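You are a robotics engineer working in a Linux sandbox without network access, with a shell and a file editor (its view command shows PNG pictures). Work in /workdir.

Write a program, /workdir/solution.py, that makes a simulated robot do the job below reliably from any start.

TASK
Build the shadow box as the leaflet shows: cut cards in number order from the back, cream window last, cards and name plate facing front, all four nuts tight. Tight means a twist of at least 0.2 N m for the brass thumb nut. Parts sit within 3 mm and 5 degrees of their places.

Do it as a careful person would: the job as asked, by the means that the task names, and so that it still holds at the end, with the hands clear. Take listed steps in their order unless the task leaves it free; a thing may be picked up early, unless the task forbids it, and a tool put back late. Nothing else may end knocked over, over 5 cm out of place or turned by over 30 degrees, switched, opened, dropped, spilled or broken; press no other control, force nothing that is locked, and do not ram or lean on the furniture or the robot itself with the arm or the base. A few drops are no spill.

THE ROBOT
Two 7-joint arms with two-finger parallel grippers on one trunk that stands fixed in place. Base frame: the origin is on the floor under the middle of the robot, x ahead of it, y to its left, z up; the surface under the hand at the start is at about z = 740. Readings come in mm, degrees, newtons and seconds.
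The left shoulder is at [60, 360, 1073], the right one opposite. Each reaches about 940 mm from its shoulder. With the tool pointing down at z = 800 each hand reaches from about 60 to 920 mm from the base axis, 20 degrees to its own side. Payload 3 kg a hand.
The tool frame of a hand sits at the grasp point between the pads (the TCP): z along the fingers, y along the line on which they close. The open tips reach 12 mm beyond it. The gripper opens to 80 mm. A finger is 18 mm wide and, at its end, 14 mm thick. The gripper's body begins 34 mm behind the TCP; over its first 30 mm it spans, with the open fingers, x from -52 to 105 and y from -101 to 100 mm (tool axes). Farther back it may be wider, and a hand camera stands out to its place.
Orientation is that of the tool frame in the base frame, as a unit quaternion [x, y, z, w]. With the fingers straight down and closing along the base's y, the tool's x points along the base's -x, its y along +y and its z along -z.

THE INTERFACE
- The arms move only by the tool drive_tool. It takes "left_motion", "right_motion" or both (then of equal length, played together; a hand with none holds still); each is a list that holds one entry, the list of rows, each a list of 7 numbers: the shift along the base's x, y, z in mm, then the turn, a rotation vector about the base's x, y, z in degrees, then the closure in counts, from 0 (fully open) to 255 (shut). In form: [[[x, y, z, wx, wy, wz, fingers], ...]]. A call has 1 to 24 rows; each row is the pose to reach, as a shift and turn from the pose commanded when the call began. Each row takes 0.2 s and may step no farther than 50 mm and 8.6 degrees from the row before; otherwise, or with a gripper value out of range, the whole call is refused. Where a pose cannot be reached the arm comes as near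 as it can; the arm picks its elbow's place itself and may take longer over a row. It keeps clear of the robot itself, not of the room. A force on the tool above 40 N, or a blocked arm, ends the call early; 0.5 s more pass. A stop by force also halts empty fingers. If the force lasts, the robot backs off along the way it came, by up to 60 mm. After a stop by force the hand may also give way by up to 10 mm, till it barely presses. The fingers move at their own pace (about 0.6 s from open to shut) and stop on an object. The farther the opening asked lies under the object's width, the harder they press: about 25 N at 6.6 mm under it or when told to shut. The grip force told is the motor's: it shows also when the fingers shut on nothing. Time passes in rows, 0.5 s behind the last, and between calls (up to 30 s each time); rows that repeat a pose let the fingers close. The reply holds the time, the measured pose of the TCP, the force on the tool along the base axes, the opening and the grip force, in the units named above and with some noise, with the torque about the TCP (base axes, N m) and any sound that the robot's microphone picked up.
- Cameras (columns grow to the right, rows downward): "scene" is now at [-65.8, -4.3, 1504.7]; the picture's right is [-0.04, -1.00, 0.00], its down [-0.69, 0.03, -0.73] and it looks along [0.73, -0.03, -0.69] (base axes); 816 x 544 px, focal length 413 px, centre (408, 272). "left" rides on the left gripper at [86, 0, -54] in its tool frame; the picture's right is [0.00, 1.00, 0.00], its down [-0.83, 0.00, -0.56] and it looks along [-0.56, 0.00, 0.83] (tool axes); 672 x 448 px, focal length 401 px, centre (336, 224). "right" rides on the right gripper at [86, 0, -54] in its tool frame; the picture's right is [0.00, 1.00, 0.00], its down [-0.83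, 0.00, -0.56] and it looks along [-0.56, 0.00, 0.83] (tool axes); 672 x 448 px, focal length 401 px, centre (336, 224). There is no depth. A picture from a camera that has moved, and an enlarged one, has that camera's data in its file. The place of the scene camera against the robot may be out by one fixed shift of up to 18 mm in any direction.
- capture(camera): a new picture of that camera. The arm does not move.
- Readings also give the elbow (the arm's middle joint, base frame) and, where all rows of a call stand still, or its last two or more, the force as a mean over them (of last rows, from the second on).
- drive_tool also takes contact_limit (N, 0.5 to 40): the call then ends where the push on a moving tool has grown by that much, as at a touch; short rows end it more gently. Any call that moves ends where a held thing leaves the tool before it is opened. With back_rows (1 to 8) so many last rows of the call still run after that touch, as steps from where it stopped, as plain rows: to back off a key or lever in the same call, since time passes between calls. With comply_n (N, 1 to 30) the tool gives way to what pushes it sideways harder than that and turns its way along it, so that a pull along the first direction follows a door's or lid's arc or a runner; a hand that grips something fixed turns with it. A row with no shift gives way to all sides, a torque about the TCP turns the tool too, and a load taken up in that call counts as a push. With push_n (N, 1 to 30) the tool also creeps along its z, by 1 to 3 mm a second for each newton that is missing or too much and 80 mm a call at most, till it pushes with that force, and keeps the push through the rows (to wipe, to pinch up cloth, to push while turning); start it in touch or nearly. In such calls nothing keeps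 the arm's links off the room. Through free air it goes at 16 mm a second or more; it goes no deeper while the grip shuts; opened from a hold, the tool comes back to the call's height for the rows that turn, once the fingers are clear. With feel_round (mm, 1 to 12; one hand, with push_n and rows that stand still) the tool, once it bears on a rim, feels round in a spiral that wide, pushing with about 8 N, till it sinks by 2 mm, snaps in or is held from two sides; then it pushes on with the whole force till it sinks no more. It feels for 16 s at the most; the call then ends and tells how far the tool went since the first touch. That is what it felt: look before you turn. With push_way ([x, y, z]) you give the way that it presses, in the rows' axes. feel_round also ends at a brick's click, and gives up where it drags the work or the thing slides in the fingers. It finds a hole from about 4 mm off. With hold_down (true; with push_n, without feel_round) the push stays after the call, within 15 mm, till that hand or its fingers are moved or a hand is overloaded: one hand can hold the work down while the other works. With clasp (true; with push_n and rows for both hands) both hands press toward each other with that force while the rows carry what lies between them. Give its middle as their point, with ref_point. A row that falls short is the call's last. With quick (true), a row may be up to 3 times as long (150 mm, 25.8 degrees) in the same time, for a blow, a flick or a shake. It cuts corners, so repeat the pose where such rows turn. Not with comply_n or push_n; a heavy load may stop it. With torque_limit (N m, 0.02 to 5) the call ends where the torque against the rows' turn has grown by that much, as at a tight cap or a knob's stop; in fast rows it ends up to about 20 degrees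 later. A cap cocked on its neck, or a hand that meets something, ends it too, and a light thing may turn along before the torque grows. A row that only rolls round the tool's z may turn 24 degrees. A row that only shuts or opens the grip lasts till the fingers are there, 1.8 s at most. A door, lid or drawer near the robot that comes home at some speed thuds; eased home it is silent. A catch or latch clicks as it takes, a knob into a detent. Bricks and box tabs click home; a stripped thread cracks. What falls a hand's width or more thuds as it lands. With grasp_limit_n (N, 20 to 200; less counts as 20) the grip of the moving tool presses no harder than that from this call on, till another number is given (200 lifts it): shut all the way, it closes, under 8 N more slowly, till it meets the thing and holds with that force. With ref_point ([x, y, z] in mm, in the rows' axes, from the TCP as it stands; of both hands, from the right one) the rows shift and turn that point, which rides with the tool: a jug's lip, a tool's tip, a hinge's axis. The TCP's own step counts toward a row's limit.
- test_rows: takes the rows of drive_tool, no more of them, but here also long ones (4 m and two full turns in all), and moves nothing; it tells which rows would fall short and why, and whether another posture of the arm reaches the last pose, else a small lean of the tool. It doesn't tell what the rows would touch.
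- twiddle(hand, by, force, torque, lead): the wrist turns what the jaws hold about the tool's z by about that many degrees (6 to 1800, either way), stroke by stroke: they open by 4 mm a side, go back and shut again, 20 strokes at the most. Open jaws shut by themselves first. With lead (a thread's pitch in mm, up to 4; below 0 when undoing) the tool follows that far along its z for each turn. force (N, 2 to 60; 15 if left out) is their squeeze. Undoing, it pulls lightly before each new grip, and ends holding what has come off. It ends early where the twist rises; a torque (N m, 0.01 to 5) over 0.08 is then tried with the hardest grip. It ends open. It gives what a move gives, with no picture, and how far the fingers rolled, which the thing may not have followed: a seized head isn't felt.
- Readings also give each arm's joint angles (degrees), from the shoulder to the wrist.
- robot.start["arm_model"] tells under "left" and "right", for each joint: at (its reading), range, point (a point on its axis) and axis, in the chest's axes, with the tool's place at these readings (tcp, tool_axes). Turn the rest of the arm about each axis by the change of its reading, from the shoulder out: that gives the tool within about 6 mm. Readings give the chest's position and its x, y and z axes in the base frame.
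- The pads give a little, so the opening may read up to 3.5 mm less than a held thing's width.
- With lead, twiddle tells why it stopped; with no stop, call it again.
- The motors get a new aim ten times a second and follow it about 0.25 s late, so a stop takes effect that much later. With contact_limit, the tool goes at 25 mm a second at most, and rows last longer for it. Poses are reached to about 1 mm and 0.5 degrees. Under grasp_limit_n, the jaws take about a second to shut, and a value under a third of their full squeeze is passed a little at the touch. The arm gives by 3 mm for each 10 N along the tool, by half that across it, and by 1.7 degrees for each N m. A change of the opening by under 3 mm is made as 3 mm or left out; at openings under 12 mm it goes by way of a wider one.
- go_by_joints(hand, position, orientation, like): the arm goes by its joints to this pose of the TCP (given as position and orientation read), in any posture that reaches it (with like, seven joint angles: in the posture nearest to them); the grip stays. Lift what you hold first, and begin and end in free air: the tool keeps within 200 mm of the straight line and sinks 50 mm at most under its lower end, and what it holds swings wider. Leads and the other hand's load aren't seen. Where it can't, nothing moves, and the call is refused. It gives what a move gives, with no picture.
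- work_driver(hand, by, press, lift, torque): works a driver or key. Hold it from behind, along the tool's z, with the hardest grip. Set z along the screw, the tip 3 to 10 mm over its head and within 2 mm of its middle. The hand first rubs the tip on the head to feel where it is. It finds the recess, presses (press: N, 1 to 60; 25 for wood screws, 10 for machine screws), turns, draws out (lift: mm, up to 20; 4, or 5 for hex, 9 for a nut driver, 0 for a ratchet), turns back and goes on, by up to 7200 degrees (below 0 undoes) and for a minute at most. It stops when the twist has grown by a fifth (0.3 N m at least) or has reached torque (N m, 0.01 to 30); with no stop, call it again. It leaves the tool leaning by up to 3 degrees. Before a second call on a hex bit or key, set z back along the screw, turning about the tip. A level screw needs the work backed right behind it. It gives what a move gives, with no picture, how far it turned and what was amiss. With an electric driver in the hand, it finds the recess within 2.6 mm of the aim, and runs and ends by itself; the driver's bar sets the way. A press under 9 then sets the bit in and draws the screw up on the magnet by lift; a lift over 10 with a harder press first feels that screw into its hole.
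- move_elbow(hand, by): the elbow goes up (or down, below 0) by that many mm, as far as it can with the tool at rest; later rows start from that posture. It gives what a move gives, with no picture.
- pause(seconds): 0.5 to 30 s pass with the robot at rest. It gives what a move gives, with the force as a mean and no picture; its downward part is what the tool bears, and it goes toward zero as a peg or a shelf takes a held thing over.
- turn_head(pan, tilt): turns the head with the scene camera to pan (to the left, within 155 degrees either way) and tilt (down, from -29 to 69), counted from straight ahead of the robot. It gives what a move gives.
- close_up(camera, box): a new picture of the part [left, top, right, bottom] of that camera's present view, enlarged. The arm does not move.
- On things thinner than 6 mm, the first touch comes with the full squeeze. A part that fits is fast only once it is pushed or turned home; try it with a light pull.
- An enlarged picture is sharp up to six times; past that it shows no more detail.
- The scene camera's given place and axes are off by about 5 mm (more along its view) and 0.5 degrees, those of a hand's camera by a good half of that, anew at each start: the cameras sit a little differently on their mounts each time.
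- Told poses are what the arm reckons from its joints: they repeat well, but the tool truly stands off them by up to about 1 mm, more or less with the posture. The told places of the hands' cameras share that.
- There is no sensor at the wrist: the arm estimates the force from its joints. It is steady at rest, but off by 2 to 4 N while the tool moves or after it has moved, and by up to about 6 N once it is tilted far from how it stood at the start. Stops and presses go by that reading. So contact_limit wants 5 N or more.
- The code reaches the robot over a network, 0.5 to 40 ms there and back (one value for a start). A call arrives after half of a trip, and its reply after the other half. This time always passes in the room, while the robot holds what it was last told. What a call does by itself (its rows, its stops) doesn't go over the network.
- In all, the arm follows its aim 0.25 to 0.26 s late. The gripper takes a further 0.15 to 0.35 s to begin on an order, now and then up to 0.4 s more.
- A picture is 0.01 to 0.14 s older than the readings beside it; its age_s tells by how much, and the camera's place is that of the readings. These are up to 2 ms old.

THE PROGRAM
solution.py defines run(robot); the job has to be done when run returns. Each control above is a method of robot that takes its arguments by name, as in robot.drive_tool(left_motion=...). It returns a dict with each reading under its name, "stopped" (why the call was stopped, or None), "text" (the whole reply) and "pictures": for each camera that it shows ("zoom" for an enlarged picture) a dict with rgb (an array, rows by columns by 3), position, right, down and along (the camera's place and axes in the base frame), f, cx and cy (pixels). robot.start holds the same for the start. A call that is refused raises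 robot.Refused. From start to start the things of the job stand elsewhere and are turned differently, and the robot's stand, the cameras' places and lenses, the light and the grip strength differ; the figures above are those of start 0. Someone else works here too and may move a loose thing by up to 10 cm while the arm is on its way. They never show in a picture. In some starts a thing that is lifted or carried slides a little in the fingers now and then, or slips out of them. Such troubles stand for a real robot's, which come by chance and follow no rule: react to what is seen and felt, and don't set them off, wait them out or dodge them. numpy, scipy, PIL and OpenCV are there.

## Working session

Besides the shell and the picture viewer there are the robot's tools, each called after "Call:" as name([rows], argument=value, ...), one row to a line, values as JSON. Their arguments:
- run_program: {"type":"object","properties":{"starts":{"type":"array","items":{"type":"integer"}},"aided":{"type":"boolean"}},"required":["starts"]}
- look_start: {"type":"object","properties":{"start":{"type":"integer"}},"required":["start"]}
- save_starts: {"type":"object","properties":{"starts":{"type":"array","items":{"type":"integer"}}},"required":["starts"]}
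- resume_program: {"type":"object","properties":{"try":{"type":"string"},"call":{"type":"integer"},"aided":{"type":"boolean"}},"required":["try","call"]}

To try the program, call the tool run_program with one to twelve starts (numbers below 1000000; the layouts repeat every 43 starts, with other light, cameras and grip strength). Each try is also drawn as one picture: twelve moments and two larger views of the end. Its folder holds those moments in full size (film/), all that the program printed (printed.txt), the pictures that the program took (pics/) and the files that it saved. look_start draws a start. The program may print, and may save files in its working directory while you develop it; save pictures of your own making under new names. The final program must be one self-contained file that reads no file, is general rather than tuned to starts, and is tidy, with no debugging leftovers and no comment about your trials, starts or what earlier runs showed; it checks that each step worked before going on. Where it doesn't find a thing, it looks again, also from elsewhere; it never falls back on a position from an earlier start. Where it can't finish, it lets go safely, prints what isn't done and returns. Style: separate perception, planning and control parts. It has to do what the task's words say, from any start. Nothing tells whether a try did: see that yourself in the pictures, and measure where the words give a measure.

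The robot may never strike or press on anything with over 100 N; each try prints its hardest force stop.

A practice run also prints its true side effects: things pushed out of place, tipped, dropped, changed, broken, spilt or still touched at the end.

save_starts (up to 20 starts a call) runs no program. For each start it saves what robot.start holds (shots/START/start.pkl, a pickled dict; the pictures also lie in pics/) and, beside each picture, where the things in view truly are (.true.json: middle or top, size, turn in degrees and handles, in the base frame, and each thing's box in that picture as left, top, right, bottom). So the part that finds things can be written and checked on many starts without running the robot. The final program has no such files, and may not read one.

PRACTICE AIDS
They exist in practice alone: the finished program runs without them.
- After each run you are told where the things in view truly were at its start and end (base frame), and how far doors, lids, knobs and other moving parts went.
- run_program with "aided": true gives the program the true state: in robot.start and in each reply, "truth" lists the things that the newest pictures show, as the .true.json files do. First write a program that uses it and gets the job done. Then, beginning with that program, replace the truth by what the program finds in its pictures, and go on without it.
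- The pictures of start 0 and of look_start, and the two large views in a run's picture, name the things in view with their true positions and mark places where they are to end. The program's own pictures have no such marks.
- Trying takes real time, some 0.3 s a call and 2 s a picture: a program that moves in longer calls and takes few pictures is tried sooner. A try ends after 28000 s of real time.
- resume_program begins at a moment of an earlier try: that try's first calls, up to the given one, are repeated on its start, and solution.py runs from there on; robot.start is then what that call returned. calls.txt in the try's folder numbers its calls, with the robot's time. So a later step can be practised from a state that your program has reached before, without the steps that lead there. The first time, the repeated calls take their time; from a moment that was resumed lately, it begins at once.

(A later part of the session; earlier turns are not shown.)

```bash
cd /workdir && cat src/00_head.py src/10_geometry.py src/20_parts.py
```

```text
"""Builds the paper-cut shadow box with two arms."""

import copy
import functools
import itertools
import math
from dataclasses import dataclass

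import cv2
import numpy as np
from numpy.linalg import inv, norm
from scipy.ndimage import gaussian_filter1d, map_coordinates
from scipy.optimize import linear_sum_assignment
from scipy.spatial.transform import Rotation

# ======================================================================================
# Geometry: poses are 4 x 4 matrices, lengths are mm and angles are degrees
# ======================================================================================


def twist(x=0.0, y=0.0, z=0.0, roll=0.0, pitch=0.0, yaw=0.0):
    """The pose made of a shift and a rotation vector."""
    pose = np.eye(4)
    pose[:3, :3] = Rotation.from_rotvec([roll, pitch, yaw], degrees=True).as_matrix()
    pose[:3, 3] = x, y, z
    return pose


def untwist(pose):
    """The shift and the rotation vector of a pose."""
    return np.r_[pose[:3, 3], Rotation.from_matrix(pose[:3, :3]).as_rotvec(degrees=True)]


def apply(pose, points):
    return np.asarray(points, float) @ pose[:3, :3].T + pose[:3, 3]


def shifted(pose, x=0.0, y=0.0, z=0.0):
    """The pose moved along the robot's axes."""
    return twist(x, y, z) @ pose


def raised(pose, height):
    """The pose lifted to at least that height."""
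    return shifted(pose, z=max(0.0, height - pose[2, 3]))


def heading(pose):
    return math.degrees(math.atan2(pose[1, 0], pose[0, 0]))


def upright(pose):
    """The pose with its place and heading, but without its tilt."""
    return twist(*pose[:3, 3], yaw=heading(pose))


def gap(a, b):
    """Distance and angle between two poses."""
    step = untwist(inv(a) @ b)
    return norm(step[:3]), norm(step[3:])


def tilt(pose):
    return math.degrees(math.acos(np.clip(pose[2, 2], -1, 1)))


def between(a, b, step=None, count=None):
    """Poses on the straight way from `a` to `b`, `step` mm apart; a degree counts as 6 mm."""
    distance, angle = gap(a, b)
    count = count or max(1, math.ceil(max(distance, 6 * angle) / step))
    whole = untwist(inv(a) @ b)
    return [a @ twist(*whole * (i + 1) / count) for i in range(count)]


def unit(vectors):
    return vectors / np.maximum(norm(vectors, axis=-1, keepdims=True), 1e-9)


class Shape:
    """Sample points on the edges of a thing, and the solid blocks that hide what is behind."""

    def __init__(self, spacing=3.0):
        self.spacing = spacing
        self.points = np.zeros((0, 3))
        self.tangents = np.zeros((0, 3))
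        self.bulges = np.zeros(0)
        self.faces = np.zeros((0, 2, 3))
        self.blocks = []

    def _add(self, points, tangents, bulge=0.0, faces=0.0):
        self.points = np.vstack([self.points, points])
        self.tangents = np.vstack([self.tangents, np.broadcast_to(tangents, points.shape)])
        self.bulges = np.r_[self.bulges, np.broadcast_to(bulge, len(points))]
        self.faces = np.vstack([self.faces, np.broadcast_to(faces, (len(points), 2, 3))])
        return self

    def line(self, a, b, bulge=0.0, faces=0.0):
        a, b = np.array(a, float), np.array(b, float)
        count = max(1, round(norm(b - a) / self.spacing))
        along = (np.arange(count) + 0.5) / count
        return self._add(a + along[:, None] * (b - a), unit(b - a), bulge, faces)

    def rim(self, a, b, outward, thickness):
        """A stretch of a thin sheet's rim in the y-z plane; it shows only as an outline."""
        for side in (-1, 1):
            x = side * thickness / 2
            self.line((x, *a), (x, *b), faces=[(side, 0, 0), (0, *outward)])
        return self

    def path(self, *corners):
        for a, b in zip(corners, corners[1:]):
            self.line(a, b)
        return self

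    def rectangle(self, xs, ys, z):
        (x0, x1), (y0, y1) = xs, ys
        return self.path((x0, y0, z), (x1, y0, z), (x1, y1, z), (x0, y1, z), (x0, y0, z))

    def ring(self, x, y, z, radius, count=16, underside=False):
        """A level circle; the rim of an underside shows only as an outline."""
        angle = np.arange(count) * 2 * np.pi / count
        cos, sin, zero = np.cos(angle), np.sin(angle), np.zeros(count)
        outward, down = np.c_[cos, sin, zero], np.c_[zero, zero, zero - 1]
        return self._add(outward * radius + (x, y, z), np.c_[-sin, cos, zero],
                         faces=np.stack([outward, down], axis=1) * underside)

    def post(self, x, y, zs, radius):
        """The two outlines of an upright cylinder, which depend on the point of view."""
        for bulge in (radius, -radius):
            self.line((x, y, zs[0]), (x, y, zs[1]), bulge)
        return self

    def solid(self, xs, ys, zs):
        self.blocks.append((np.eye(4), np.array([xs, ys, zs], float).T))
        return self

    def slab(self, xs, ys, zs):
        """A solid block with its top and upright edges."""
        for x, y in itertools.product(xs, ys):
            self.line((x, y, zs[0]), (x, y, zs[1]))
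        return self.rectangle(xs, ys, zs[1]).solid(xs, ys, zs)

    def include(self, other, pose):
        self.blocks += [(pose @ frame, bounds) for frame, bounds in other.blocks]
        turn = pose[:3, :3].T
        return self._add(apply(pose, other.points), other.tangents @ turn, other.bulges,
                         other.faces @ turn)


class Body:
    """A pose being estimated: `expected` is the guess and `slack` its spread in six axes."""

    def __init__(self, shape, pose, slack=None):
        self.shape = shape
        self.pose = self.expected = pose
        self.slack = None if slack is None else np.array(slack, float)

    def expect(self, pose, slack):
        self.pose = self.expected = pose
        self.slack = np.array(slack, float)
        return self

    def blocks(self):
        return [(self.pose @ frame, bounds) for frame, bounds in self.shape.blocks]


# ======================================================================================
# The kit: each shape has x to the back, y to the left and its origin at the bottom
# ======================================================================================

TABLE_Z = 740.0
TABLE = Body(Shape(), twist(z=TABLE_Z))
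MAT_TOP = 2.1

RODS = [(62.0, 87.0), (62.0, -87.0), (-62.0, 87.0), (-62.0, -87.0)]
BASE_TOP = 22.0
ROD_TOP = 149.0
SIDE_HEIGHT = 112.0
SIDE_MIDDLE = -3.0
GROOVES = [55.0 - 11.0 * k for k in range(11)]
CARD_THICKNESS = 1.5
CARD_FACES = (-CARD_THICKNESS / 2, CARD_THICKNESS / 2)
CARD_EDGE = 77.0
CARD_SHOULDER = 98.5
CARD_HEIGHT = 110.6
NAME_HEIGHT = 22.0
PLATE_THICKNESS = 5.0
KNOB_TOP = 28.3
NUT_HEIGHT = 12.0
NUT_RADIUS = 12.9
RACK_TOP = 26.0
POCKET = twist(-1.5, -115.0, 12.0)

# The cards from the back: name, place of the numbered tab, and colour.
CARDS = [("blue card 1", 52, (80, 116, 148)), ("yellow card 2", 0, (150, 120, 30)),
         ("purple card 3", -52, (115, 96, 150)), ("teal card 4", 26, (45, 97, 94)),
         ("beige card 5", -26, (165, 150, 120)), ("brown card 6", 52, (85, 59, 43)),
         ("red card 7", 0, (158, 55, 52)), ("white card 8", -52, (190, 188, 182)),
         ("pink card 9", 26, (172, 100, 121)), ("green card 10", -26, (72, 130, 62)),
         ("cream window", None, (190, 182, 165))]
CARD_NAMES = [name for name, _, _ in CARDS]

# Where the parts are kept in the rack and in the tray.
RACK_SLOTS = [twist(-119.9 + 23.63 * i, 0.0, 12.0, pitch=1.8) for i in range(len(CARDS))]
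RACK_SIDE = POCKET @ twist(y=-SIDE_MIDDLE)
TRAY_SIDE = twist(-48.0, -134.0, 18.0, yaw=180)
TRAY_PLATE = twist(z=30.0)
TRAY_NAME = twist(-153.5, 0.0, 18.3)
TRAY_NUTS = [twist(-103.8, y, 18.3) for y in (66.0, 20.0, -26.0, -72.0)]

# Where they go on the base.
BOX_SIDES = [twist(0.0, 87.0, BASE_TOP), twist(0.0, -87.0, BASE_TOP, yaw=180)]
BOX_CARDS = [twist(x, 0.0, BASE_TOP) for x in GROOVES]
BOX_NAME = twist(-84.0, 0.0, 14.7)
BOX_PLATE = twist(z=BASE_TOP + SIDE_HEIGHT)
BOX_NUTS = [twist(x, y, BASE_TOP + SIDE_HEIGHT + PLATE_THICKNESS) for x, y in RODS]


def pads_shape():
    """The black pads of the fully open fingers, in the tool frame."""
    shape = Shape(0.8)
    for side in (1, -1):
        shape.path((9, side * 40.3, 9.3), (9, side * 49.3, 9.3), (9, side * 49.5, -4.9),
                   (-4, side * 49, -5))
    return shape


def gripper_shape(opening):
    """Boxes round the fingers, palm, wrist and camera, in the tool frame."""
    shape = Shape().solid((-28, 28), (-104, 104), (-105, -34))
    shape.solid((-50, 50), (-50, 50), (-280, -100)).solid((25, 110), (-20, 20), (-100, -30))
    for ys in ((opening / 2, opening / 2 + 18), (-opening / 2 - 18, -opening / 2)):
        shape.solid((-10, 10), ys, (-40, 12))
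    return shape


def board_shape(xs, ys, top):
    return Shape(5).slab(xs, ys, (MAT_TOP, top)).rectangle(xs, ys, MAT_TOP)


def base_shape():
    shape = board_shape((-96, 80), (-103, 103), BASE_TOP)
    for x, y in RODS:
        shape.post(x, y, (BASE_TOP + 2, ROD_TOP - 1), 3).ring(x, y, ROD_TOP, 2, 8)
    return shape.include(Shape(3).rectangle((-87, -81), (-37, 37), BASE_TOP), np.eye(4))


def side_shape():
    top = SIDE_HEIGHT
    shape = Shape(3).solid((-75, 75), (-9, 9), (0, top)).solid((-75, 75), (-15, 0), (0, top - 8))
    shape.path((-59, -15, top), (-75, -15, top), (-75, 9, top), (75, 9, top), (75, -15, top),
               (59, -15, top))
    shape.path((-75, -15, 0), (-75, 9, 0), (75, 9, 0), (75, -15, 0))
    for x, y in itertools.product((-75, 75), (-15, 9)):
        shape.line((x, y, 0), (x, y, top))
    for x in (-62, 62):
        shape.ring(x, 0, top, 3.5)
    for x in GROOVES:
        shape.path((x - 4, -15, top), (x - 4, -9, top), (x + 4, -9, top), (x + 4, -15, top))
    return shape


def crest_shape(tab):
    """The top edge of a card, with its tab."""
    shape, low, high = Shape(2), CARD_SHOULDER, CARD_HEIGHT
    if tab is None:
        return shape.rim((-CARD_EDGE, high), (CARD_EDGE, high), (0, 1), CARD_THICKNESS)
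    shape.rim((tab - 8, high), (tab + 8, high), (0, 1), CARD_THICKNESS)
    for side in (-1, 1):
        y = tab + 11 * side
        shape.rim((y, low), (side * CARD_EDGE, low), (0, 1), CARD_THICKNESS)
        shape.rim((y, low + 1), (y, high - 2), (side, 0), CARD_THICKNESS)
    return shape.solid(CARD_FACES, (tab - 11, tab + 11), (low - 1, high))


def card_shape(tab):
    shape = crest_shape(tab)
    height = CARD_HEIGHT if tab is None else CARD_SHOULDER
    for side in (-1, 1):
        shape.rim((side * CARD_EDGE, 0), (side * CARD_EDGE, height), (side, 0), CARD_THICKNESS)
    shape.rim((-CARD_EDGE, 0), (CARD_EDGE, 0), (0, -1), CARD_THICKNESS)
    return shape.solid(CARD_FACES, (-CARD_EDGE, CARD_EDGE), (0, height))


def name_shape():
    xs, top = (-1.6, 1.6), NAME_HEIGHT
    shape = Shape(2).solid(xs, (-35, 35), (0, top)).rectangle(xs, (-35, 35), top)
    for x in xs:
        shape.path((x, -35, top), (x, -35, 2), (x, -33, 0), (x, 33, 0), (x, 35, 2), (x, 35, top))
    return shape


def knob_shape():
    shape = Shape(6).ring(0, 0, KNOB_TOP, 9, 32).ring(0, 0, KNOB_TOP - 2, 11, 32)
    shape.post(0, 0, (16, 26), 11)
    return shape.solid((-7.5, 7.5), (-7.5, 7.5), (PLATE_THICKNESS, KNOB_TOP))


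def plate_shape():
    shape = knob_shape()
    for z in (0, PLATE_THICKNESS):
        shape.rectangle((-75, 75), (-96, 96), z)
    for x, y in RODS:
        shape.ring(x, y, PLATE_THICKNESS, 3.5, 12)
    return shape


def nut_shape():
    shape = Shape(1.5).ring(0, 0, NUT_HEIGHT, 12.2, 32).ring(0, 0, NUT_HEIGHT, 3.3, 12)
    shape.ring(0, 0, 3.7, NUT_RADIUS, 32, underside=True).post(0, 0, (4, 11), NUT_RADIUS)
    return shape.solid((-8, 8), (-8, 8), (3, NUT_HEIGHT))


def rack_shape():
    shape = board_shape((-133, 130), (-137, 93.5), RACK_TOP)
    slots = Shape(12)
    for slot, wall in itertools.product(RACK_SLOTS, (-1.2, 1.2)):
        slots.line((slot[0, 3] + wall, -75, RACK_TOP), (slot[0, 3] + wall, 75, RACK_TOP))
    return shape.include(slots, np.eye(4)).rectangle((-77.4, 74.5), (-127.5, -102), RACK_TOP)


def tray_shape():
    shape = board_shape((-180, 84), (-153, 109), 18)
    for y in (-50, 50):
        shape.rectangle((-70, 70), (y - 4.8, y + 4.8), 30)
    for x, y in [seat[:2, 3] for seat in TRAY_NUTS] + [(-62, 87)]:
        shape.post(x, y, (19, 27), 2)
    shape.slab((-160, -146), (-41, 41), (18, 26))
    return shape.solid((-129, 33), (-149, -113), (18, 30))
```

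```bash
cd /workdir && cat src/50_bench.py
```

```text
# ======================================================================================
# Perception, part 3: the cameras, and what is known about the bench
# ======================================================================================

# How far a thing may be from where it is expected: x, y, z, roll, pitch, yaw.
ON_TABLE = (3.0, 3.0, 0.1, 0.02, 0.02, 2.0)
ANYWHERE = (30.0, 30.0, 0.05, 0.02, 0.02, 3.0)
SEATED = (0.6, 0.6, 0.4, 0.25, 0.25, 0.4)
LEANING = (0.3, 0.6, 0.1, 0.04, 2.0, 0.1)
ON_PEG = (1.2, 1.2, 0.5, 0.2, 0.2, 0.01)
JUST_PLACED = (0.6, 0.6, 1.5, 0.4, 0.4, 0.4)
ROUGHLY = (3.0, 3.0, 3.0, 2.0, 2.0, 2.0)

SEEN, WELL_SEEN, CLEARLY_SEEN = 0.5, 0.65, 0.92


def on_table(pose):
    return twist(pose[0, 3], pose[1, 3], TABLE_Z, yaw=heading(pose))


class Thing(Body):
    """A body in a holder (the table, a fixture or a hand), within `play` of its `seat` there."""

    def __init__(self, name, shape, holder, seat, play):
        super().__init__(shape, None)
        self.name = name
        self.store = holder, seat, play
        self.lost = False
        self.put(holder, seat, play)

    def put(self, holder, seat, play):
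        self.holder, self.seat, self.play = holder, seat, play
        self.relative = seat
        self.predict()

    def predict(self):
        self.expect(self.holder.pose @ self.seat, self.play)
        self.pose = self.holder.pose @ self.relative

    def lose(self, near):
        """Notes that the thing has left its holder, somewhere near that pose."""
        self.lost = True
        self.put(TABLE, inv(TABLE.pose) @ near, self.play)

    def keep(self):
        """Takes the present pose as the newest measurement."""
        if self.play is ON_TABLE:
            self.put(TABLE, inv(TABLE.pose) @ on_table(self.pose), self.play)
        self.relative = inv(self.holder.pose) @ self.pose


class Cameras:
    """Takes pictures, and holds each camera's correction to its told pose."""

    def __init__(self, arms):
        self.arms = arms
        self.mounts = {hand.name: Body(None, np.eye(4), (4, 4, 4, 0.4, 0.4, 0.4))
                       for hand in arms.hands}
        self.mounts["scene"] = Body(None, np.eye(4), (15, 15, 15, 0.6, 0.6, 0.6))
        self.wide = None
        self.on_hand = {}

    def _view(self, picture, camera):
        return View(picture, self.mounts[camera], (0.4, 0.4, 0.4, 0.04, 0.04, 0.04),
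                    [block for hand in self.arms.hands for block in hand.blocks()])

    def _capture(self, camera):
        return self._view(self.arms.call("capture", camera=camera)["pictures"][camera], camera)

    def overview(self, pan, tilt):
        self.arms.call("turn_head", pan=pan, tilt=tilt)
        self.arms.call("pause", seconds=0.5)
        self.wide = self._capture("scene")
        return self.wide

    def capture(self, hand):
        """A hand camera's picture, with the camera's place reckoned from that of the fingers."""
        view = self._capture(hand.name)
        on_hand = self.on_hand.setdefault(hand, inv(hand.pose) @ view.told)
        view.told[:3, 3] += hand.pose[:3, 3] - (view.told @ inv(on_hand))[:3, 3]
        return view

    def sight_pads(self, hand, views):
        """Pairs the views, set in the tool frame, with the open pads, and lines the camera up."""
        pads = Body(pads_shape(), np.eye(4))
        views = [copy.copy(view) for view in views]
        for view in views:
            view.told, view.sway, view.blocks = self.on_hand[hand], Body(None, np.eye(4)), []
        seen = Body(pads.shape, pads.pose)
        snap(views, seen, (9, 7, 9, 0, 0, 0), 0.8)
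        view.mount.pose = inv(view.told) @ inv(seen.pose) @ view.pose
        return [(view, pads) for view in views]

    def zoom(self, points, margin=4.0):
        """The head camera's picture of just these points."""
        size = np.array(self.wide.image.shape[1::-1], float)
        pixels = self.wide.project(points)
        low, high = pixels.min(axis=0) - margin, pixels.max(axis=0) + margin
        extent = size * np.clip(((high - low) / size).max(), 1 / 6, 1)
        corner = np.clip((low + high - extent) / 2, 0, size - extent)
        box = [int(round(value)) for value in (*corner, *(corner + extent))]
        reply = self.arms.call("close_up", camera="scene", box=box)
        return self._view(reply["pictures"]["zoom"], "scene")


class Bench:
    """The three fixtures and the parts, each with its holder."""

    def __init__(self):
        self.base = Thing("base", base_shape(), TABLE, np.eye(4), ON_TABLE)
        self.rack = Thing("rack", rack_shape(), TABLE, np.eye(4), ON_TABLE)
        self.tray = Thing("tray", tray_shape(), TABLE, np.eye(4), ON_TABLE)
        self.fixtures = [self.base, self.rack, self.tray]
        self.sides = [Thing("left side", side_shape(), self.rack, RACK_SIDE, SEATED),
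                      Thing("right side", side_shape(), self.tray, TRAY_SIDE, SEATED)]
        self.cards = [Thing(name, card_shape(tab), self.rack, slot, LEANING)
                      for (name, tab, _), slot in zip(CARDS, RACK_SLOTS)]
        self.name_plate = Thing("name plate", name_shape(), self.tray, TRAY_NAME, LEANING)
        self.top_plate = Thing("top plate", plate_shape(), self.tray, TRAY_PLATE, SEATED)
        self.nuts = [Thing(f"nut {i + 1}", nut_shape(), self.tray, seat, ON_PEG)
                     for i, seat in enumerate(TRAY_NUTS)]
        self.parts = self.sides + self.cards + [self.name_plate, self.top_plate] + self.nuts
        self.things = self.fixtures + self.parts

    def predict(self):
        for thing in self.things:
            thing.predict()

    def place(self, fixture, pose):
        fixture.put(TABLE, inv(TABLE.pose) @ pose, ON_TABLE)
        self.predict()

    def load(self, fixture):
        return [part for part in self.parts if part.holder is fixture]

    def others(self, part):
        return [thing for thing in self.things if thing is not part]

    def assembly(self, fixture, leaning=True):
        """A fixture with its load as one body, and all the other things."""
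        shape = Shape().include(fixture.shape, np.eye(4))
        load = [part for part in self.load(fixture) if leaning or part.play != LEANING]
        for part in load:
            shape.include(part.shape, part.relative)
        others = [thing for thing in self.things if thing is not fixture and thing not in load]
        return Body(shape, fixture.pose, ON_TABLE), others

    def outline(self, *things):
        return np.vstack([apply(thing.pose, thing.shape.points) for thing in things])

    def track(self, fixture, views, reach=9.0, turn=3.0):
        """Looks for a fixture within `reach` mm and `turn` degrees; gives how well it fits."""
        self.predict()
        body, others = self.assembly(fixture, leaning=False)
        reaches = (2, 1.2, 0.7, 0.5)
        share, = fit(views, [body], others, (), reaches)
        if share < CLEARLY_SEEN:
            moved = Body(body.shape, fixture.pose)
            for step in (6.0, 1.5):
                if reach > 2 * step:
                    snap(views, moved, (reach, reach, 0, 0, 0, turn), step, others)
                    reach, turn = 1.5 * step, 0.5 * step
            if fit(views, [moved.expect(moved.pose, ON_TABLE)], others, (), reaches)[0] > share:
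                body = moved
        share, = fit(views, [body], others, [view.sway for view in views], reaches[1:])
        if share >= SEEN:
            self.place(fixture, on_table(body.pose))
        return share

    def measure(self, things, views, mounts=(), known=()):
        """Refines the things' poses together; gives how well each one fits."""
        self.predict()
        unknowns = [view.sway for view in views] + list(mounts)
        for _ in range(3):
            shares = fit(views, things, self.things, unknowns, known=known)
            moved = [self._second_look(thing, views, share) for thing, share in zip(things, shares)
                     if share < CLEARLY_SEEN and thing in self.parts]
            if not any(moved):
                break
        for thing, share in zip(things, shares):
            if share >= SEEN:
                thing.keep()
        self.predict()
        return shares

    def _second_look(self, part, views, share):
        """Searches all of a part's play for a clearly better pose; tells if it found one."""
        other, scene = Body(part.shape, part.expected), self.others(part)
        snap(views, other, [3 * play if play >= 1 else 0 for play in part.play], 1.0, scene)
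        better, = fit(views, [other.expect(other.pose, part.play)], scene, (), (1.5, 0.9, 0.6, 0.5))
        if better > share + 0.04:
            part.pose = other.pose
        return part.pose is other.pose

    def search(self, part, views, spot, seat, entry):
        """Looks for a part where it was kept, on its way into its seat, and loose round a spot.

        Gives how well it fits in the best of these places.
        """
        if part in self.cards:
            return self.search_card(part, views, spot)
        part.put(*part.store)
        best = self.measure([part] + self.fixtures, views)[0]
        body = Body(part.shape, self.base.pose @ seat @ twist(z=entry / 2))
        snap(views, body, (1, 1, entry / 2, 0, 0, 0), 1.0, self.others(part))
        body.expect(body.pose, ROUGHLY)
        best = self._adopt(part, views, body, self.base, JUST_PLACED, best)
        return best if best >= CLEARLY_SEEN else self.search_loose(part, views, spot, best)

    def search_card(self, card, views, spot):
        """Looks for a card that stands in the box or near a spot; gives how well it fits."""
        self.measure(self.fixtures + self.load(self.rack), views)
        _, _, paint = CARDS[self.cards.index(card)]
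        finder = CardFinder(views, card.shape, paint, self.others(card))
        pose, merit = finder.find(spot, self.base.pose)
        if merit < 55:
            return 0.0
        in_box = np.all(np.abs(apply(inv(self.base.pose), pose[:3, 3])[:2]) < (65, 10))
        holder, play = (self.base, JUST_PLACED) if in_box else (self.rack, LEANING)
        best = 0.0
        for height in (0, 4.5, 9, -4.5):
            body = Body(card.shape, pose @ twist(z=height))
            snap(views, body, (7.5, 4.5, 0, 1.2, 4.5, 0), 1.5, self.others(card))
            best = self._adopt(card, views, body.expect(body.pose, ROUGHLY), holder, play, best)
        return best

    def search_loose(self, part, views, spot, best):
        """Looks round a spot for a place where the part fits better than `best`; gives its fit."""
        for body in self._guesses(part, views, spot):
            apart = min(gap(body.pose, other.pose)[0] for other in self.parts if other is not part)
            if apart > 15 and tilt(body.pose) < 30:
                best = self._adopt(part, views, body, TABLE, part.store[2], best)
        return best

    def _guesses(self, part, views, spot):
        """Rough poses for a side that still stands, a plate with its knob up, or a nut."""
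        others = self.others(part)
        taken = [nut.pose[:3, 3] for nut in self.nuts if nut is not part]
        if part in self.sides:
            middle = find_wall(views, IVORY, spot, others, (75, 12, SIDE_HEIGHT / 2))
            for yaw in (0, 180):
                body = Body(part.shape, middle @ twist(yaw=yaw) @ twist(0, -SIDE_MIDDLE, -62))
                snap(views, body, (6, 6, 12, 3.5, 3.5, 3.5), 3.0, others)
                yield body.expect(body.pose, ROUGHLY)
        elif part is self.top_plate:
            knob = Body(knob_shape(), twist(*spot[:2], TABLE_Z + 20))
            snap(views, knob, (130, 130, 18, 0, 0, 0), 2.0, (), taken)
            body = Body(part.shape, knob.pose)
            snap(views, body, (5, 5, 5, 15, 15, 45), 5.0, others)
            snap(views, body, (4, 4, 4, 2, 2, 2), 2.0, others)
            yield body.expect(body.pose, ROUGHLY)
        elif part in self.nuts:
            for level in (TRAY_NUTS[0][2, 3], MAT_TOP, BOX_NUTS[0][2, 3]):
                body = Body(part.shape, twist(*spot[:2], TABLE_Z + level))
                snap(views, body, (150, 150, 0, 0, 0, 0), 1.5, (), taken)
                yield body.expect(body.pose, ON_PEG)

    def _adopt(self, part, views, body, holder, play, best):
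        """Refines a rough pose, and puts the part there if it fits clearly better than `best`."""
        share, = fit(views, [body], self.others(part))
        if share < max(WELL_SEEN, best + 0.04):
            return best
        part.put(holder, inv(holder.pose) @ body.pose, play)
        return share

    def discover(self, cameras, wide):
        """Finds the fixtures and sorts out the cards, in the head camera's own frame.

        Gives an enlarged view of each fixture, or None if one of them is not found.
        """
        table = TableMap(wide)
        self.place(self.tray, table.find("tray", range(-40, 41, 4)))
        self.place(self.base, table.find("base", range(-90, 90, 4)))
        self.place(self.rack, table.find("rack", range(-40, 41, 4)))
        views = [cameras.zoom(self.outline(fixture, *self.load(fixture)), 10)
                 for fixture in self.fixtures]
        rough = (4, 4, 15, 0.5, 0.5, 2)
        for fixture, view in zip(self.fixtures, views):
            starts = [fixture.pose]
            if fixture is self.base:
                starts.append(fixture.pose @ twist(-16, yaw=180))
            found = []
            for start in starts:
                self.place(fixture, start)
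                body, others = self.assembly(fixture)
                snap([view], body, (21, 21, 18, 0, 0, 6), 3.0, others)
                body.expect(body.pose, rough)
                share, = fit([view], [body], others, reaches=(4, 2.5, 1.5, 0.8))
                found.append((share, body.pose))
            share, pose = max(found, key=lambda entry: entry[0])
            if share < SEEN:
                return None
            self.place(fixture, pose)
        slots = identify_cards(views[1:], self.rack, table.balance)
        for card, slot in zip(self.cards, slots):
            card.store = self.rack, RACK_SLOTS[slot], LEANING
            card.put(*card.store)
        return views

    def calibrate(self, head_views, hand_views, pads):
        """Fits the cameras' mounts and the fixtures together; gives the worst view's fit."""
        bodies = [self.assembly(fixture)[0] for fixture in self.fixtures]
        for body in bodies:
            body.expected, body.slack = on_table(body.pose), np.array(ANYWHERE)
        fit(head_views, bodies, (), [head_views[0].mount])
        layout = Shape()
        for body in bodies:
            layout.include(body.shape, inv(bodies[0].pose) @ body.pose)
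        for view in hand_views:
            seen = Body(layout, bodies[0].pose)
            snap([view], seen, (39, 39, 6, 0, 0, 0), 3.0)
            seen.expect(seen.pose, (3, 3, 3, 0.6, 0.6, 0.6))
            fit([view], [seen], reaches=(3, 2, 1.2, 0.8))
            view.sway.pose = inv(view.told) @ bodies[0].pose @ inv(seen.pose) @ view.told
        views = head_views + hand_views
        mounts = list({id(view.mount): view.mount for view in views}.values())
        fit(views, bodies, (), mounts + [view.sway for view in hand_views],
            (2, 1.5, 1, 0.7, 0.5), pads)
        for fixture, body in zip(self.fixtures, bodies):
            self.place(fixture, on_table(body.pose))
        self.measure(self.things, views, mounts, pads)
        return min(matched_share([Outline(view, thing, self.things).search(1.0)
                                  for thing in self.things]) for view in views)
```

```bash
cd /workdir && cat src/60_planning.py
```

```text
# ======================================================================================
# Planning: grasps, reach and the way of the base
# ======================================================================================

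DOWN = twist(pitch=180)
WRIST_BACK, WRIST_OFFSET, ARM_LENGTH = 207.0, 88.0, 710.0
CLEAR_Z = TABLE_Z + ROD_TOP + 22.0
HAND_CLEAR_Z = CLEAR_Z + 25.0
LOOK_HEIGHT = 45.0
FINGER_THICKNESS = 14.0
THREAD_PITCH = 1.0
THREAD_LENGTH = 6.0

# Twists on a nut, in N m.
SEATED_TWIST, AIMED_TWIST = 0.13, 0.27
TWIST_PER_SQUEEZE, TWIST_PER_STROKE = 0.007, 0.008


def tool(x=0.0, y=0.0, z=0.0, yaw=0.0, lean=0.0):
    """Fingers down; at yaw 0 the camera faces the robot, and `lean` tips the wrist that way."""
    return twist(x, y, z, yaw=yaw) @ twist(pitch=-lean) @ DOWN


def stretch(hand, pose):
    """The distance from shoulder to wrist that a pose needs."""
    way = apply(pose, (0, 0, -WRIST_BACK)) - hand.shoulder
    along = way @ pose[:3, 2]
    return math.hypot(along, norm(way - along * pose[:3, 2]) - WRIST_OFFSET)


def reachable(hand, *poses):
    return all(stretch(hand, pose) <= ARM_LENGTH for pose in poses)


def clearance(pose, opening, points):
    """How far the nearest of the points is from the gripper in this pose."""
    local = apply(inv(pose), points)
    return min(np.maximum(low - local, local - high).max(axis=1).min()
               for _, (low, high) in gripper_shape(opening).blocks)


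@dataclass
class Step:
    """How one part gets from where it is kept to its seat on the base."""

    part: Thing
    seat: np.ndarray
    grasps: list        # (hand, the hand's pose on the part), the best first
    opening: float      # of the fingers round the part
    width: float        # of the part between the pads
    entry: float        # height over the seat at which the part engages
    leads: list         # the points of the part that engage
    play: tuple         # how far the part may be off in the fingers
    retreat: tuple = (-40.0, 0.0)
    variants: tuple = (np.eye(4),)      # changes of the grasps, to try on a part that lies loose
    standoff = 0.0      # how far in front of its seat the part comes down
    low_elbow = False
    stiff = False       # may be pressed and wiggled into its seat
    threaded = False
    seating_force = 10.0
    slack = 2.0         # how far short of its way's end a part may stop
    excess = 2.0        # how much wider than the part the fingers may stop
    tolerance = 1.6     # height over the seat that still counts as home
    look_back = 0.0     # how far in front of the part the hand's camera looks at it

    def __post_init__(self):
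        self.hand = self.grasps[0][0]

    def gate(self, pose):
        """Where the part passes on its way out of storage: above everything, nearer the robot."""
        holder, seat, _ = self.part.store
        strayed = gap(pose, holder.pose @ seat)[0] > 50
        return raised(upright(pose) @ twist(*(0, 0) if strayed else self.retreat), CLEAR_Z)

    def stance(self, pose):
        """How the fingers take the part: with its tilt if it lies loose, and otherwise upright."""
        return pose if self.part.holder is TABLE else upright(pose)

    def pick_poses(self, pose, grasp):
        level = self.stance(pose)
        return [level @ grasp, level @ twist(-self.look_back, 0, LOOK_HEIGHT) @ grasp,
                self.gate(pose) @ grasp]

    def place_poses(self, base, grasp):
        seat = base @ self.seat
        return [seat @ grasp, raised(shifted(seat, z=self.entry + 10), CLEAR_Z) @ grasp]

    def room(self, bench, pose):
        """The gripper's clearance on its way down to a pose; 2 mm count as plenty."""
        points = bench.outline(*bench.others(self.part))
        points = points[points[:, 2] > self.part.pose[2, 3] + 1]
        return min(2, *[clearance(shifted(pose, z=z), self.opening, points) for z in (0, 50, 100)])

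    def choose_grasp(self, bench):
        """The best grasp that reaches both the part and its seat, or None."""
        grasps = self.grasps
        if self.part.holder is TABLE:
            grasps = [(hand, change @ grasp) for change in self.variants for hand, grasp in grasps]
            rooms = np.array([self.room(bench, self.centred(grasp)) for _, grasp in grasps])
            grasps = [grasps[i] for i in np.argsort(-rooms, kind="stable") if rooms[i] > -3]
        for hand, grasp in grasps:
            if reachable(hand, *self.pick_poses(self.part.pose, grasp),
                         *self.place_poses(bench.base.pose, grasp)):
                return hand, grasp
        return None

    def deliverable(self, bench):
        """Whether the part is in the fingers and its seat within their reach."""
        return self.part.holder is self.hand and reachable(
            self.hand, *self.place_poses(bench.base.pose, inv(self.part.relative)))

    def target(self, bench):
        """The pose that the part is to end in."""
        return bench.base.pose @ self.seat

    def holds(self, opening):
        return max(self.width - 4, self.width / 2.5) < opening < self.width + self.excess

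    def propped(self):
        """Whether the part leans on something, and the open fingers are to stand it up."""
        return False

    def neighbours(self, bench):
        """The parts that the fingers have to get past."""
        return []

    def centred(self, grasp):
        """The grasp on the part as it leans, but with the hand turned for its stance."""
        pose, pads = self.stance(self.part.pose) @ grasp, (0, 0, 6)
        return shifted(pose, *apply(self.part.pose @ grasp, pads) - apply(pose, pads))

    def approach(self, bench, grasp):
        """The pose in which the open fingers come down on the part."""
        return self.centred(grasp)

    def nudge(self, bench, grasp, room):
        return None

    def in_place(self):
        """Whether the part stands straight, with the points that engage where they belong."""
        miss = apply(self.part.relative, self.leads) - apply(self.seat, self.leads)
        return (norm(miss[:, :2], axis=1).max() < 2.5 and miss[:, 2].max() < self.tolerance
                and gap(self.part.relative, self.seat)[1] < 4)

    def way_in(self, target):
        """The part's poses from just over its seat's mouth until it is engaged, and then home."""
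        return [shifted(target, z=self.entry + 3), shifted(target, z=self.entry - 5), target]


class RodStep(Step):
    """A part that slides down the rods."""

    stiff = True


class NameStep(Step):
    """The hand leans back from the box, which the wrist allows only with the elbow low."""

    stiff = True
    standoff = 30.0
    low_elbow = True
    tolerance = 2.4


class NutStep(Step):
    threaded = True
    seating_force = 5.0
    slack = 3.5

    def choose_grasp(self, bench):
        """A nut is round, so it counts as turned the way that leaves the gripper most room."""
        nut, (_, grasp) = self.part, self.grasps[0]
        poses = [twist(*nut.pose[:3, 3], yaw=yaw) for yaw in sorted(range(-75, 91, 15), key=abs)]
        best = max(poses, key=lambda pose: self.room(bench, pose @ grasp))
        nut.put(nut.holder, inv(nut.holder.pose) @ best, nut.play)
        return super().choose_grasp(bench)

    def way_in(self, target):
        heights = self.entry + 3, self.entry + 1, THREAD_LENGTH - 2
        return [shifted(target, z=height) for height in heights]


class CardStep(Step):
    slack = 25.0
    excess = 5.0
    tolerance = 2.0
    look_back = 28.0

    def stance(self, pose):
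        """The fingers do not follow a card's lean; they stand it up as they lift it."""
        return pose @ twist(pitch=math.degrees(math.atan2(pose[2, 0], pose[2, 2])))

    def choose_grasp(self, bench):
        return super().choose_grasp(bench) if tilt(self.part.pose) < 48 else None

    def propped(self):
        """A card that leans more would slide away at its foot."""
        return 9 < tilt(self.part.pose) < 22

    def target(self, bench):
        """Midway between the sides, which have some play on their rods."""
        pose = super().target(bench)
        grooves = [apply(inv(pose) @ side.pose, (0, -9, SIDE_HEIGHT)) for side in bench.sides]
        return pose @ twist(y=np.mean(grooves, axis=0)[1])

    def neighbours(self, bench):
        return [card for card in bench.load(self.part.holder)
                if card is not self.part and card in bench.cards
                and abs(apply(inv(self.part.pose) @ card.pose, (0, 0, CARD_SHOULDER))[0]) < 35]

    def tops_beside(self, bench, pose):
        """Where other cards' tops cross the fingers' closing line, measured from this card."""
        points = apply(inv(pose), bench.outline(self.part, *self.neighbours(bench)))
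        points = points[len(self.part.shape.points):]
        return points[(np.abs(points[:, 0]) < 12) & (points[:, 2] < 13), 1]

    def round_tab(self, bench, grasp):
        """The fingers round the tab, and higher if that keeps them over the other cards."""
        poses = [shifted(self.centred(grasp), z=z) for z in (0, 2, 4, 6)]
        clear = [pose for pose in poses if not len(self.tops_beside(bench, pose))]
        return (clear or poses)[0] if self.propped() else poses[0]

    def approach(self, bench, grasp):
        """Midway between this card's tab and the tops in line with it."""
        pose = self.round_tab(bench, grasp)
        tops = self.tops_beside(bench, pose)
        play, outside = (self.opening - self.width) / 2, self.opening / 2 + FINGER_THICKNESS
        low = max([-play, *tops[tops < 0] + outside])
        high = min([play, *tops[tops > 0] - outside])
        return pose @ twist(y=(low + high) / 2)

    def nudge(self, bench, grasp, room):
        """A fingertip's stroke that tips the nearest card away, if it leaves less than `room`."""
        pose = self.round_tab(bench, grasp)
        nearest = min(self.tops_beside(bench, pose), key=abs, default=np.inf)
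        if abs(nearest) - self.width / 2 - FINGER_THICKNESS >= room:
            return None
        away = math.copysign(1, nearest)
        start = pose @ twist(y=nearest - away * (self.opening + FINGER_THICKNESS) / 2, z=-9)
        return start, twist(y=9 * away)

    def way_in(self, target):
        """One corner goes in first and is set deep into its groove, which frees the other."""
        corner = twist(y=CARD_EDGE)
        stages = [(-4, -2, 3), (6.5, -2, 3), (6.5, 0.7, 3), (12, 0.7, 3), (16, 0, 0),
                  (self.entry, 0, 0)]
        return [target @ corner @ twist(0, shift, self.entry - depth, roll=-roll) @ inv(corner)
                for depth, shift, roll in stages]


def plan_steps(bench, left, right):
    """The leaflet's steps, in its order."""
    steps = []
    shifts = [twist(x, 0, z) for z in (0, 6) for x in sorted(range(-45, 46, 15), key=abs)]
    turns = [twist(yaw=yaw) for yaw in sorted(range(-60, 151, 30), key=abs)]
    for side, seat, hands in zip(bench.sides, BOX_SIDES, ((left, right), (right, left))):
        grasps = [(hand, tool(0, SIDE_MIDDLE, SIDE_HEIGHT - 8, heading(seat), lean))
                  for lean in (0, 6) for hand in hands]
        steps.append(RodStep(side, seat, grasps, 44, 24, ROD_TOP - BASE_TOP,
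                             [(62, 0, 0), (-62, 0, 0)], (3, 0.5, 3, 0.4, 2, 0.4),
                             (-50 * seat[0, 0], 0), shifts))
    for card, seat, (_, tab, _) in zip(bench.cards, BOX_CARDS, CARDS):
        grasps = [(left, tool(0, tab or 0, CARD_SHOULDER + 14, -90))]
        steps.append(CardStep(card, seat, grasps, 12.5, CARD_THICKNESS, SIDE_HEIGHT,
                              [(0, CARD_EDGE, 0), (0, -CARD_EDGE, 0)], (0.6, 4, 4, 2.5, 0.5, 0.5),
                              (0, 40)))
    grasps = [(right, tool(-7.5, 0, NAME_HEIGHT + 3, 0, 24))]
    steps.append(NameStep(bench.name_plate, BOX_NAME, grasps, 80, 70, BASE_TOP - BOX_NAME[2, 3],
                          [(0, 35, 0), (0, -35, 0)], (1, 0.5, 1, 0.5, 0.8, 0.8)))
    grasps = [(right, tool(0, 0, KNOB_TOP - 4, 0, lean)) for lean in (0, 6, 12, 18)]
    steps.append(RodStep(bench.top_plate, BOX_PLATE, grasps, 40, 22, ROD_TOP - BOX_PLATE[2, 3],
                         [(x, y, 0) for x, y in RODS], (1.5, 0.5, 1.5, 0.4, 1.5, 1),
                         variants=turns))
    for nut, seat in zip(bench.nuts, BOX_NUTS):
        grasps = [(right, tool(0, 0, NUT_HEIGHT + 2.5, 90))]
        steps.append(NutStep(nut, seat, grasps, 38, 25, ROD_TOP - seat[2, 3], [(0, 0, 0)],
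                             (0.5, 2, 1.5, 2, 0.3, 0.01), (0, 0)))
    return steps


def cinch_strokes(squeeze):
    """How many cinching strokes lift a nut from what a grip of that force gives to tight."""
    return max(3, math.ceil((AIMED_TWIST - TWIST_PER_SQUEEZE * squeeze) / TWIST_PER_STROKE))


def towing_distance(rack, steps):
    """How far the rack has to come forward for every card in it to be within reach."""
    for distance in range(0, 150, 5):
        shift = rack.pose @ twist(-distance) @ inv(rack.pose)
        if all(reachable(hand, *step.pick_poses(shift @ step.part.pose, grasp))
               for step in steps if step.part.holder is rack and step.part.name in CARD_NAMES
               for hand, grasp in step.grasps):
            break
    return distance


# The open fingers in the rack's empty pocket, to pull it, and before its front, to push it.
RACK_PULL = tool(-18.5, -117.3, 28.7, 90, 25)
RACK_PUSH = tool(-149.0, -22.0, 27.0, 0, 24)
RACK_PLAY = 6.0


def gap_mouth(bench):
    """The middle between the front corners of the rack and of the tray, which face each other."""
    corners = np.array([apply(bench.rack.pose, (-133, -137, 0)),
                        apply(bench.tray.pose, (-180, 109, 0))])
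    return corners[:, 0].min(), corners[:, 1].mean()


def work_place(bench, steps):
    """Where the base is built up: facing the robot, in the gap, as far out as the hands reach."""
    front, middle = gap_mouth(bench)
    towing = towing_distance(bench.rack, steps)
    x = min(front - (towing + 85 if towing else 45), 560)
    while x > 440 and not all(
            any(reachable(hand, *step.place_poses(twist(x + 8, middle, TABLE_Z), grasp))
                for hand, grasp in step.grasps) for step in steps):
        x -= 10
    return twist(x, middle, TABLE_Z)


def base_route(bench, goal):
    """Poses that take the base out of the gap, turn it where there is room, and end at `goal`."""
    pose, stops = bench.base.pose, []
    yaw = heading(pose)
    if abs(yaw) > 25:
        front, middle = gap_mouth(bench)
        turning_place = twist(min(front - 100, goal[0, 3]), middle, TABLE_Z)
        if gap(upright(pose), turning_place)[0] > 25:
            yaw = 90 * round(yaw / 90)
            stops.append(turning_place @ twist(yaw=yaw))
        stops += [turning_place @ twist(yaw=yaw * share) for share in (0.5, 0)]
    route = []
    for stop in stops + [goal]:
        distance, angle = gap(pose, stop)
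        route += between(pose, stop, count=max(1, math.ceil(distance / 14), math.ceil(angle / 4)))
        pose = stop
    return route


def rod_grasps(left, right, route, loaded):
    """The two hands' poses on the base that carry it farthest, and how many poses that is."""
    best = {}, 0
    height = ROD_TOP + 2 if loaded else ROD_TOP - 10
    for rods in itertools.permutations(np.array(RODS), 2):
        yaw = math.degrees(math.atan2(*(rods[0] - rods[1])[::-1]))
        grasps = {left: tool(*rods[0], height, yaw - 180, 15),
                  right: tool(*rods[1], height, yaw, 15)}
        count = len(list(itertools.takewhile(
            lambda pose: (pose @ grasps[left] - pose @ grasps[right])[1, 3] > 110
            and all(reachable(hand, pose @ grasp) for hand, grasp in grasps.items()), route)))
        if count > best[1]:
            best = grasps, count
    return best
```

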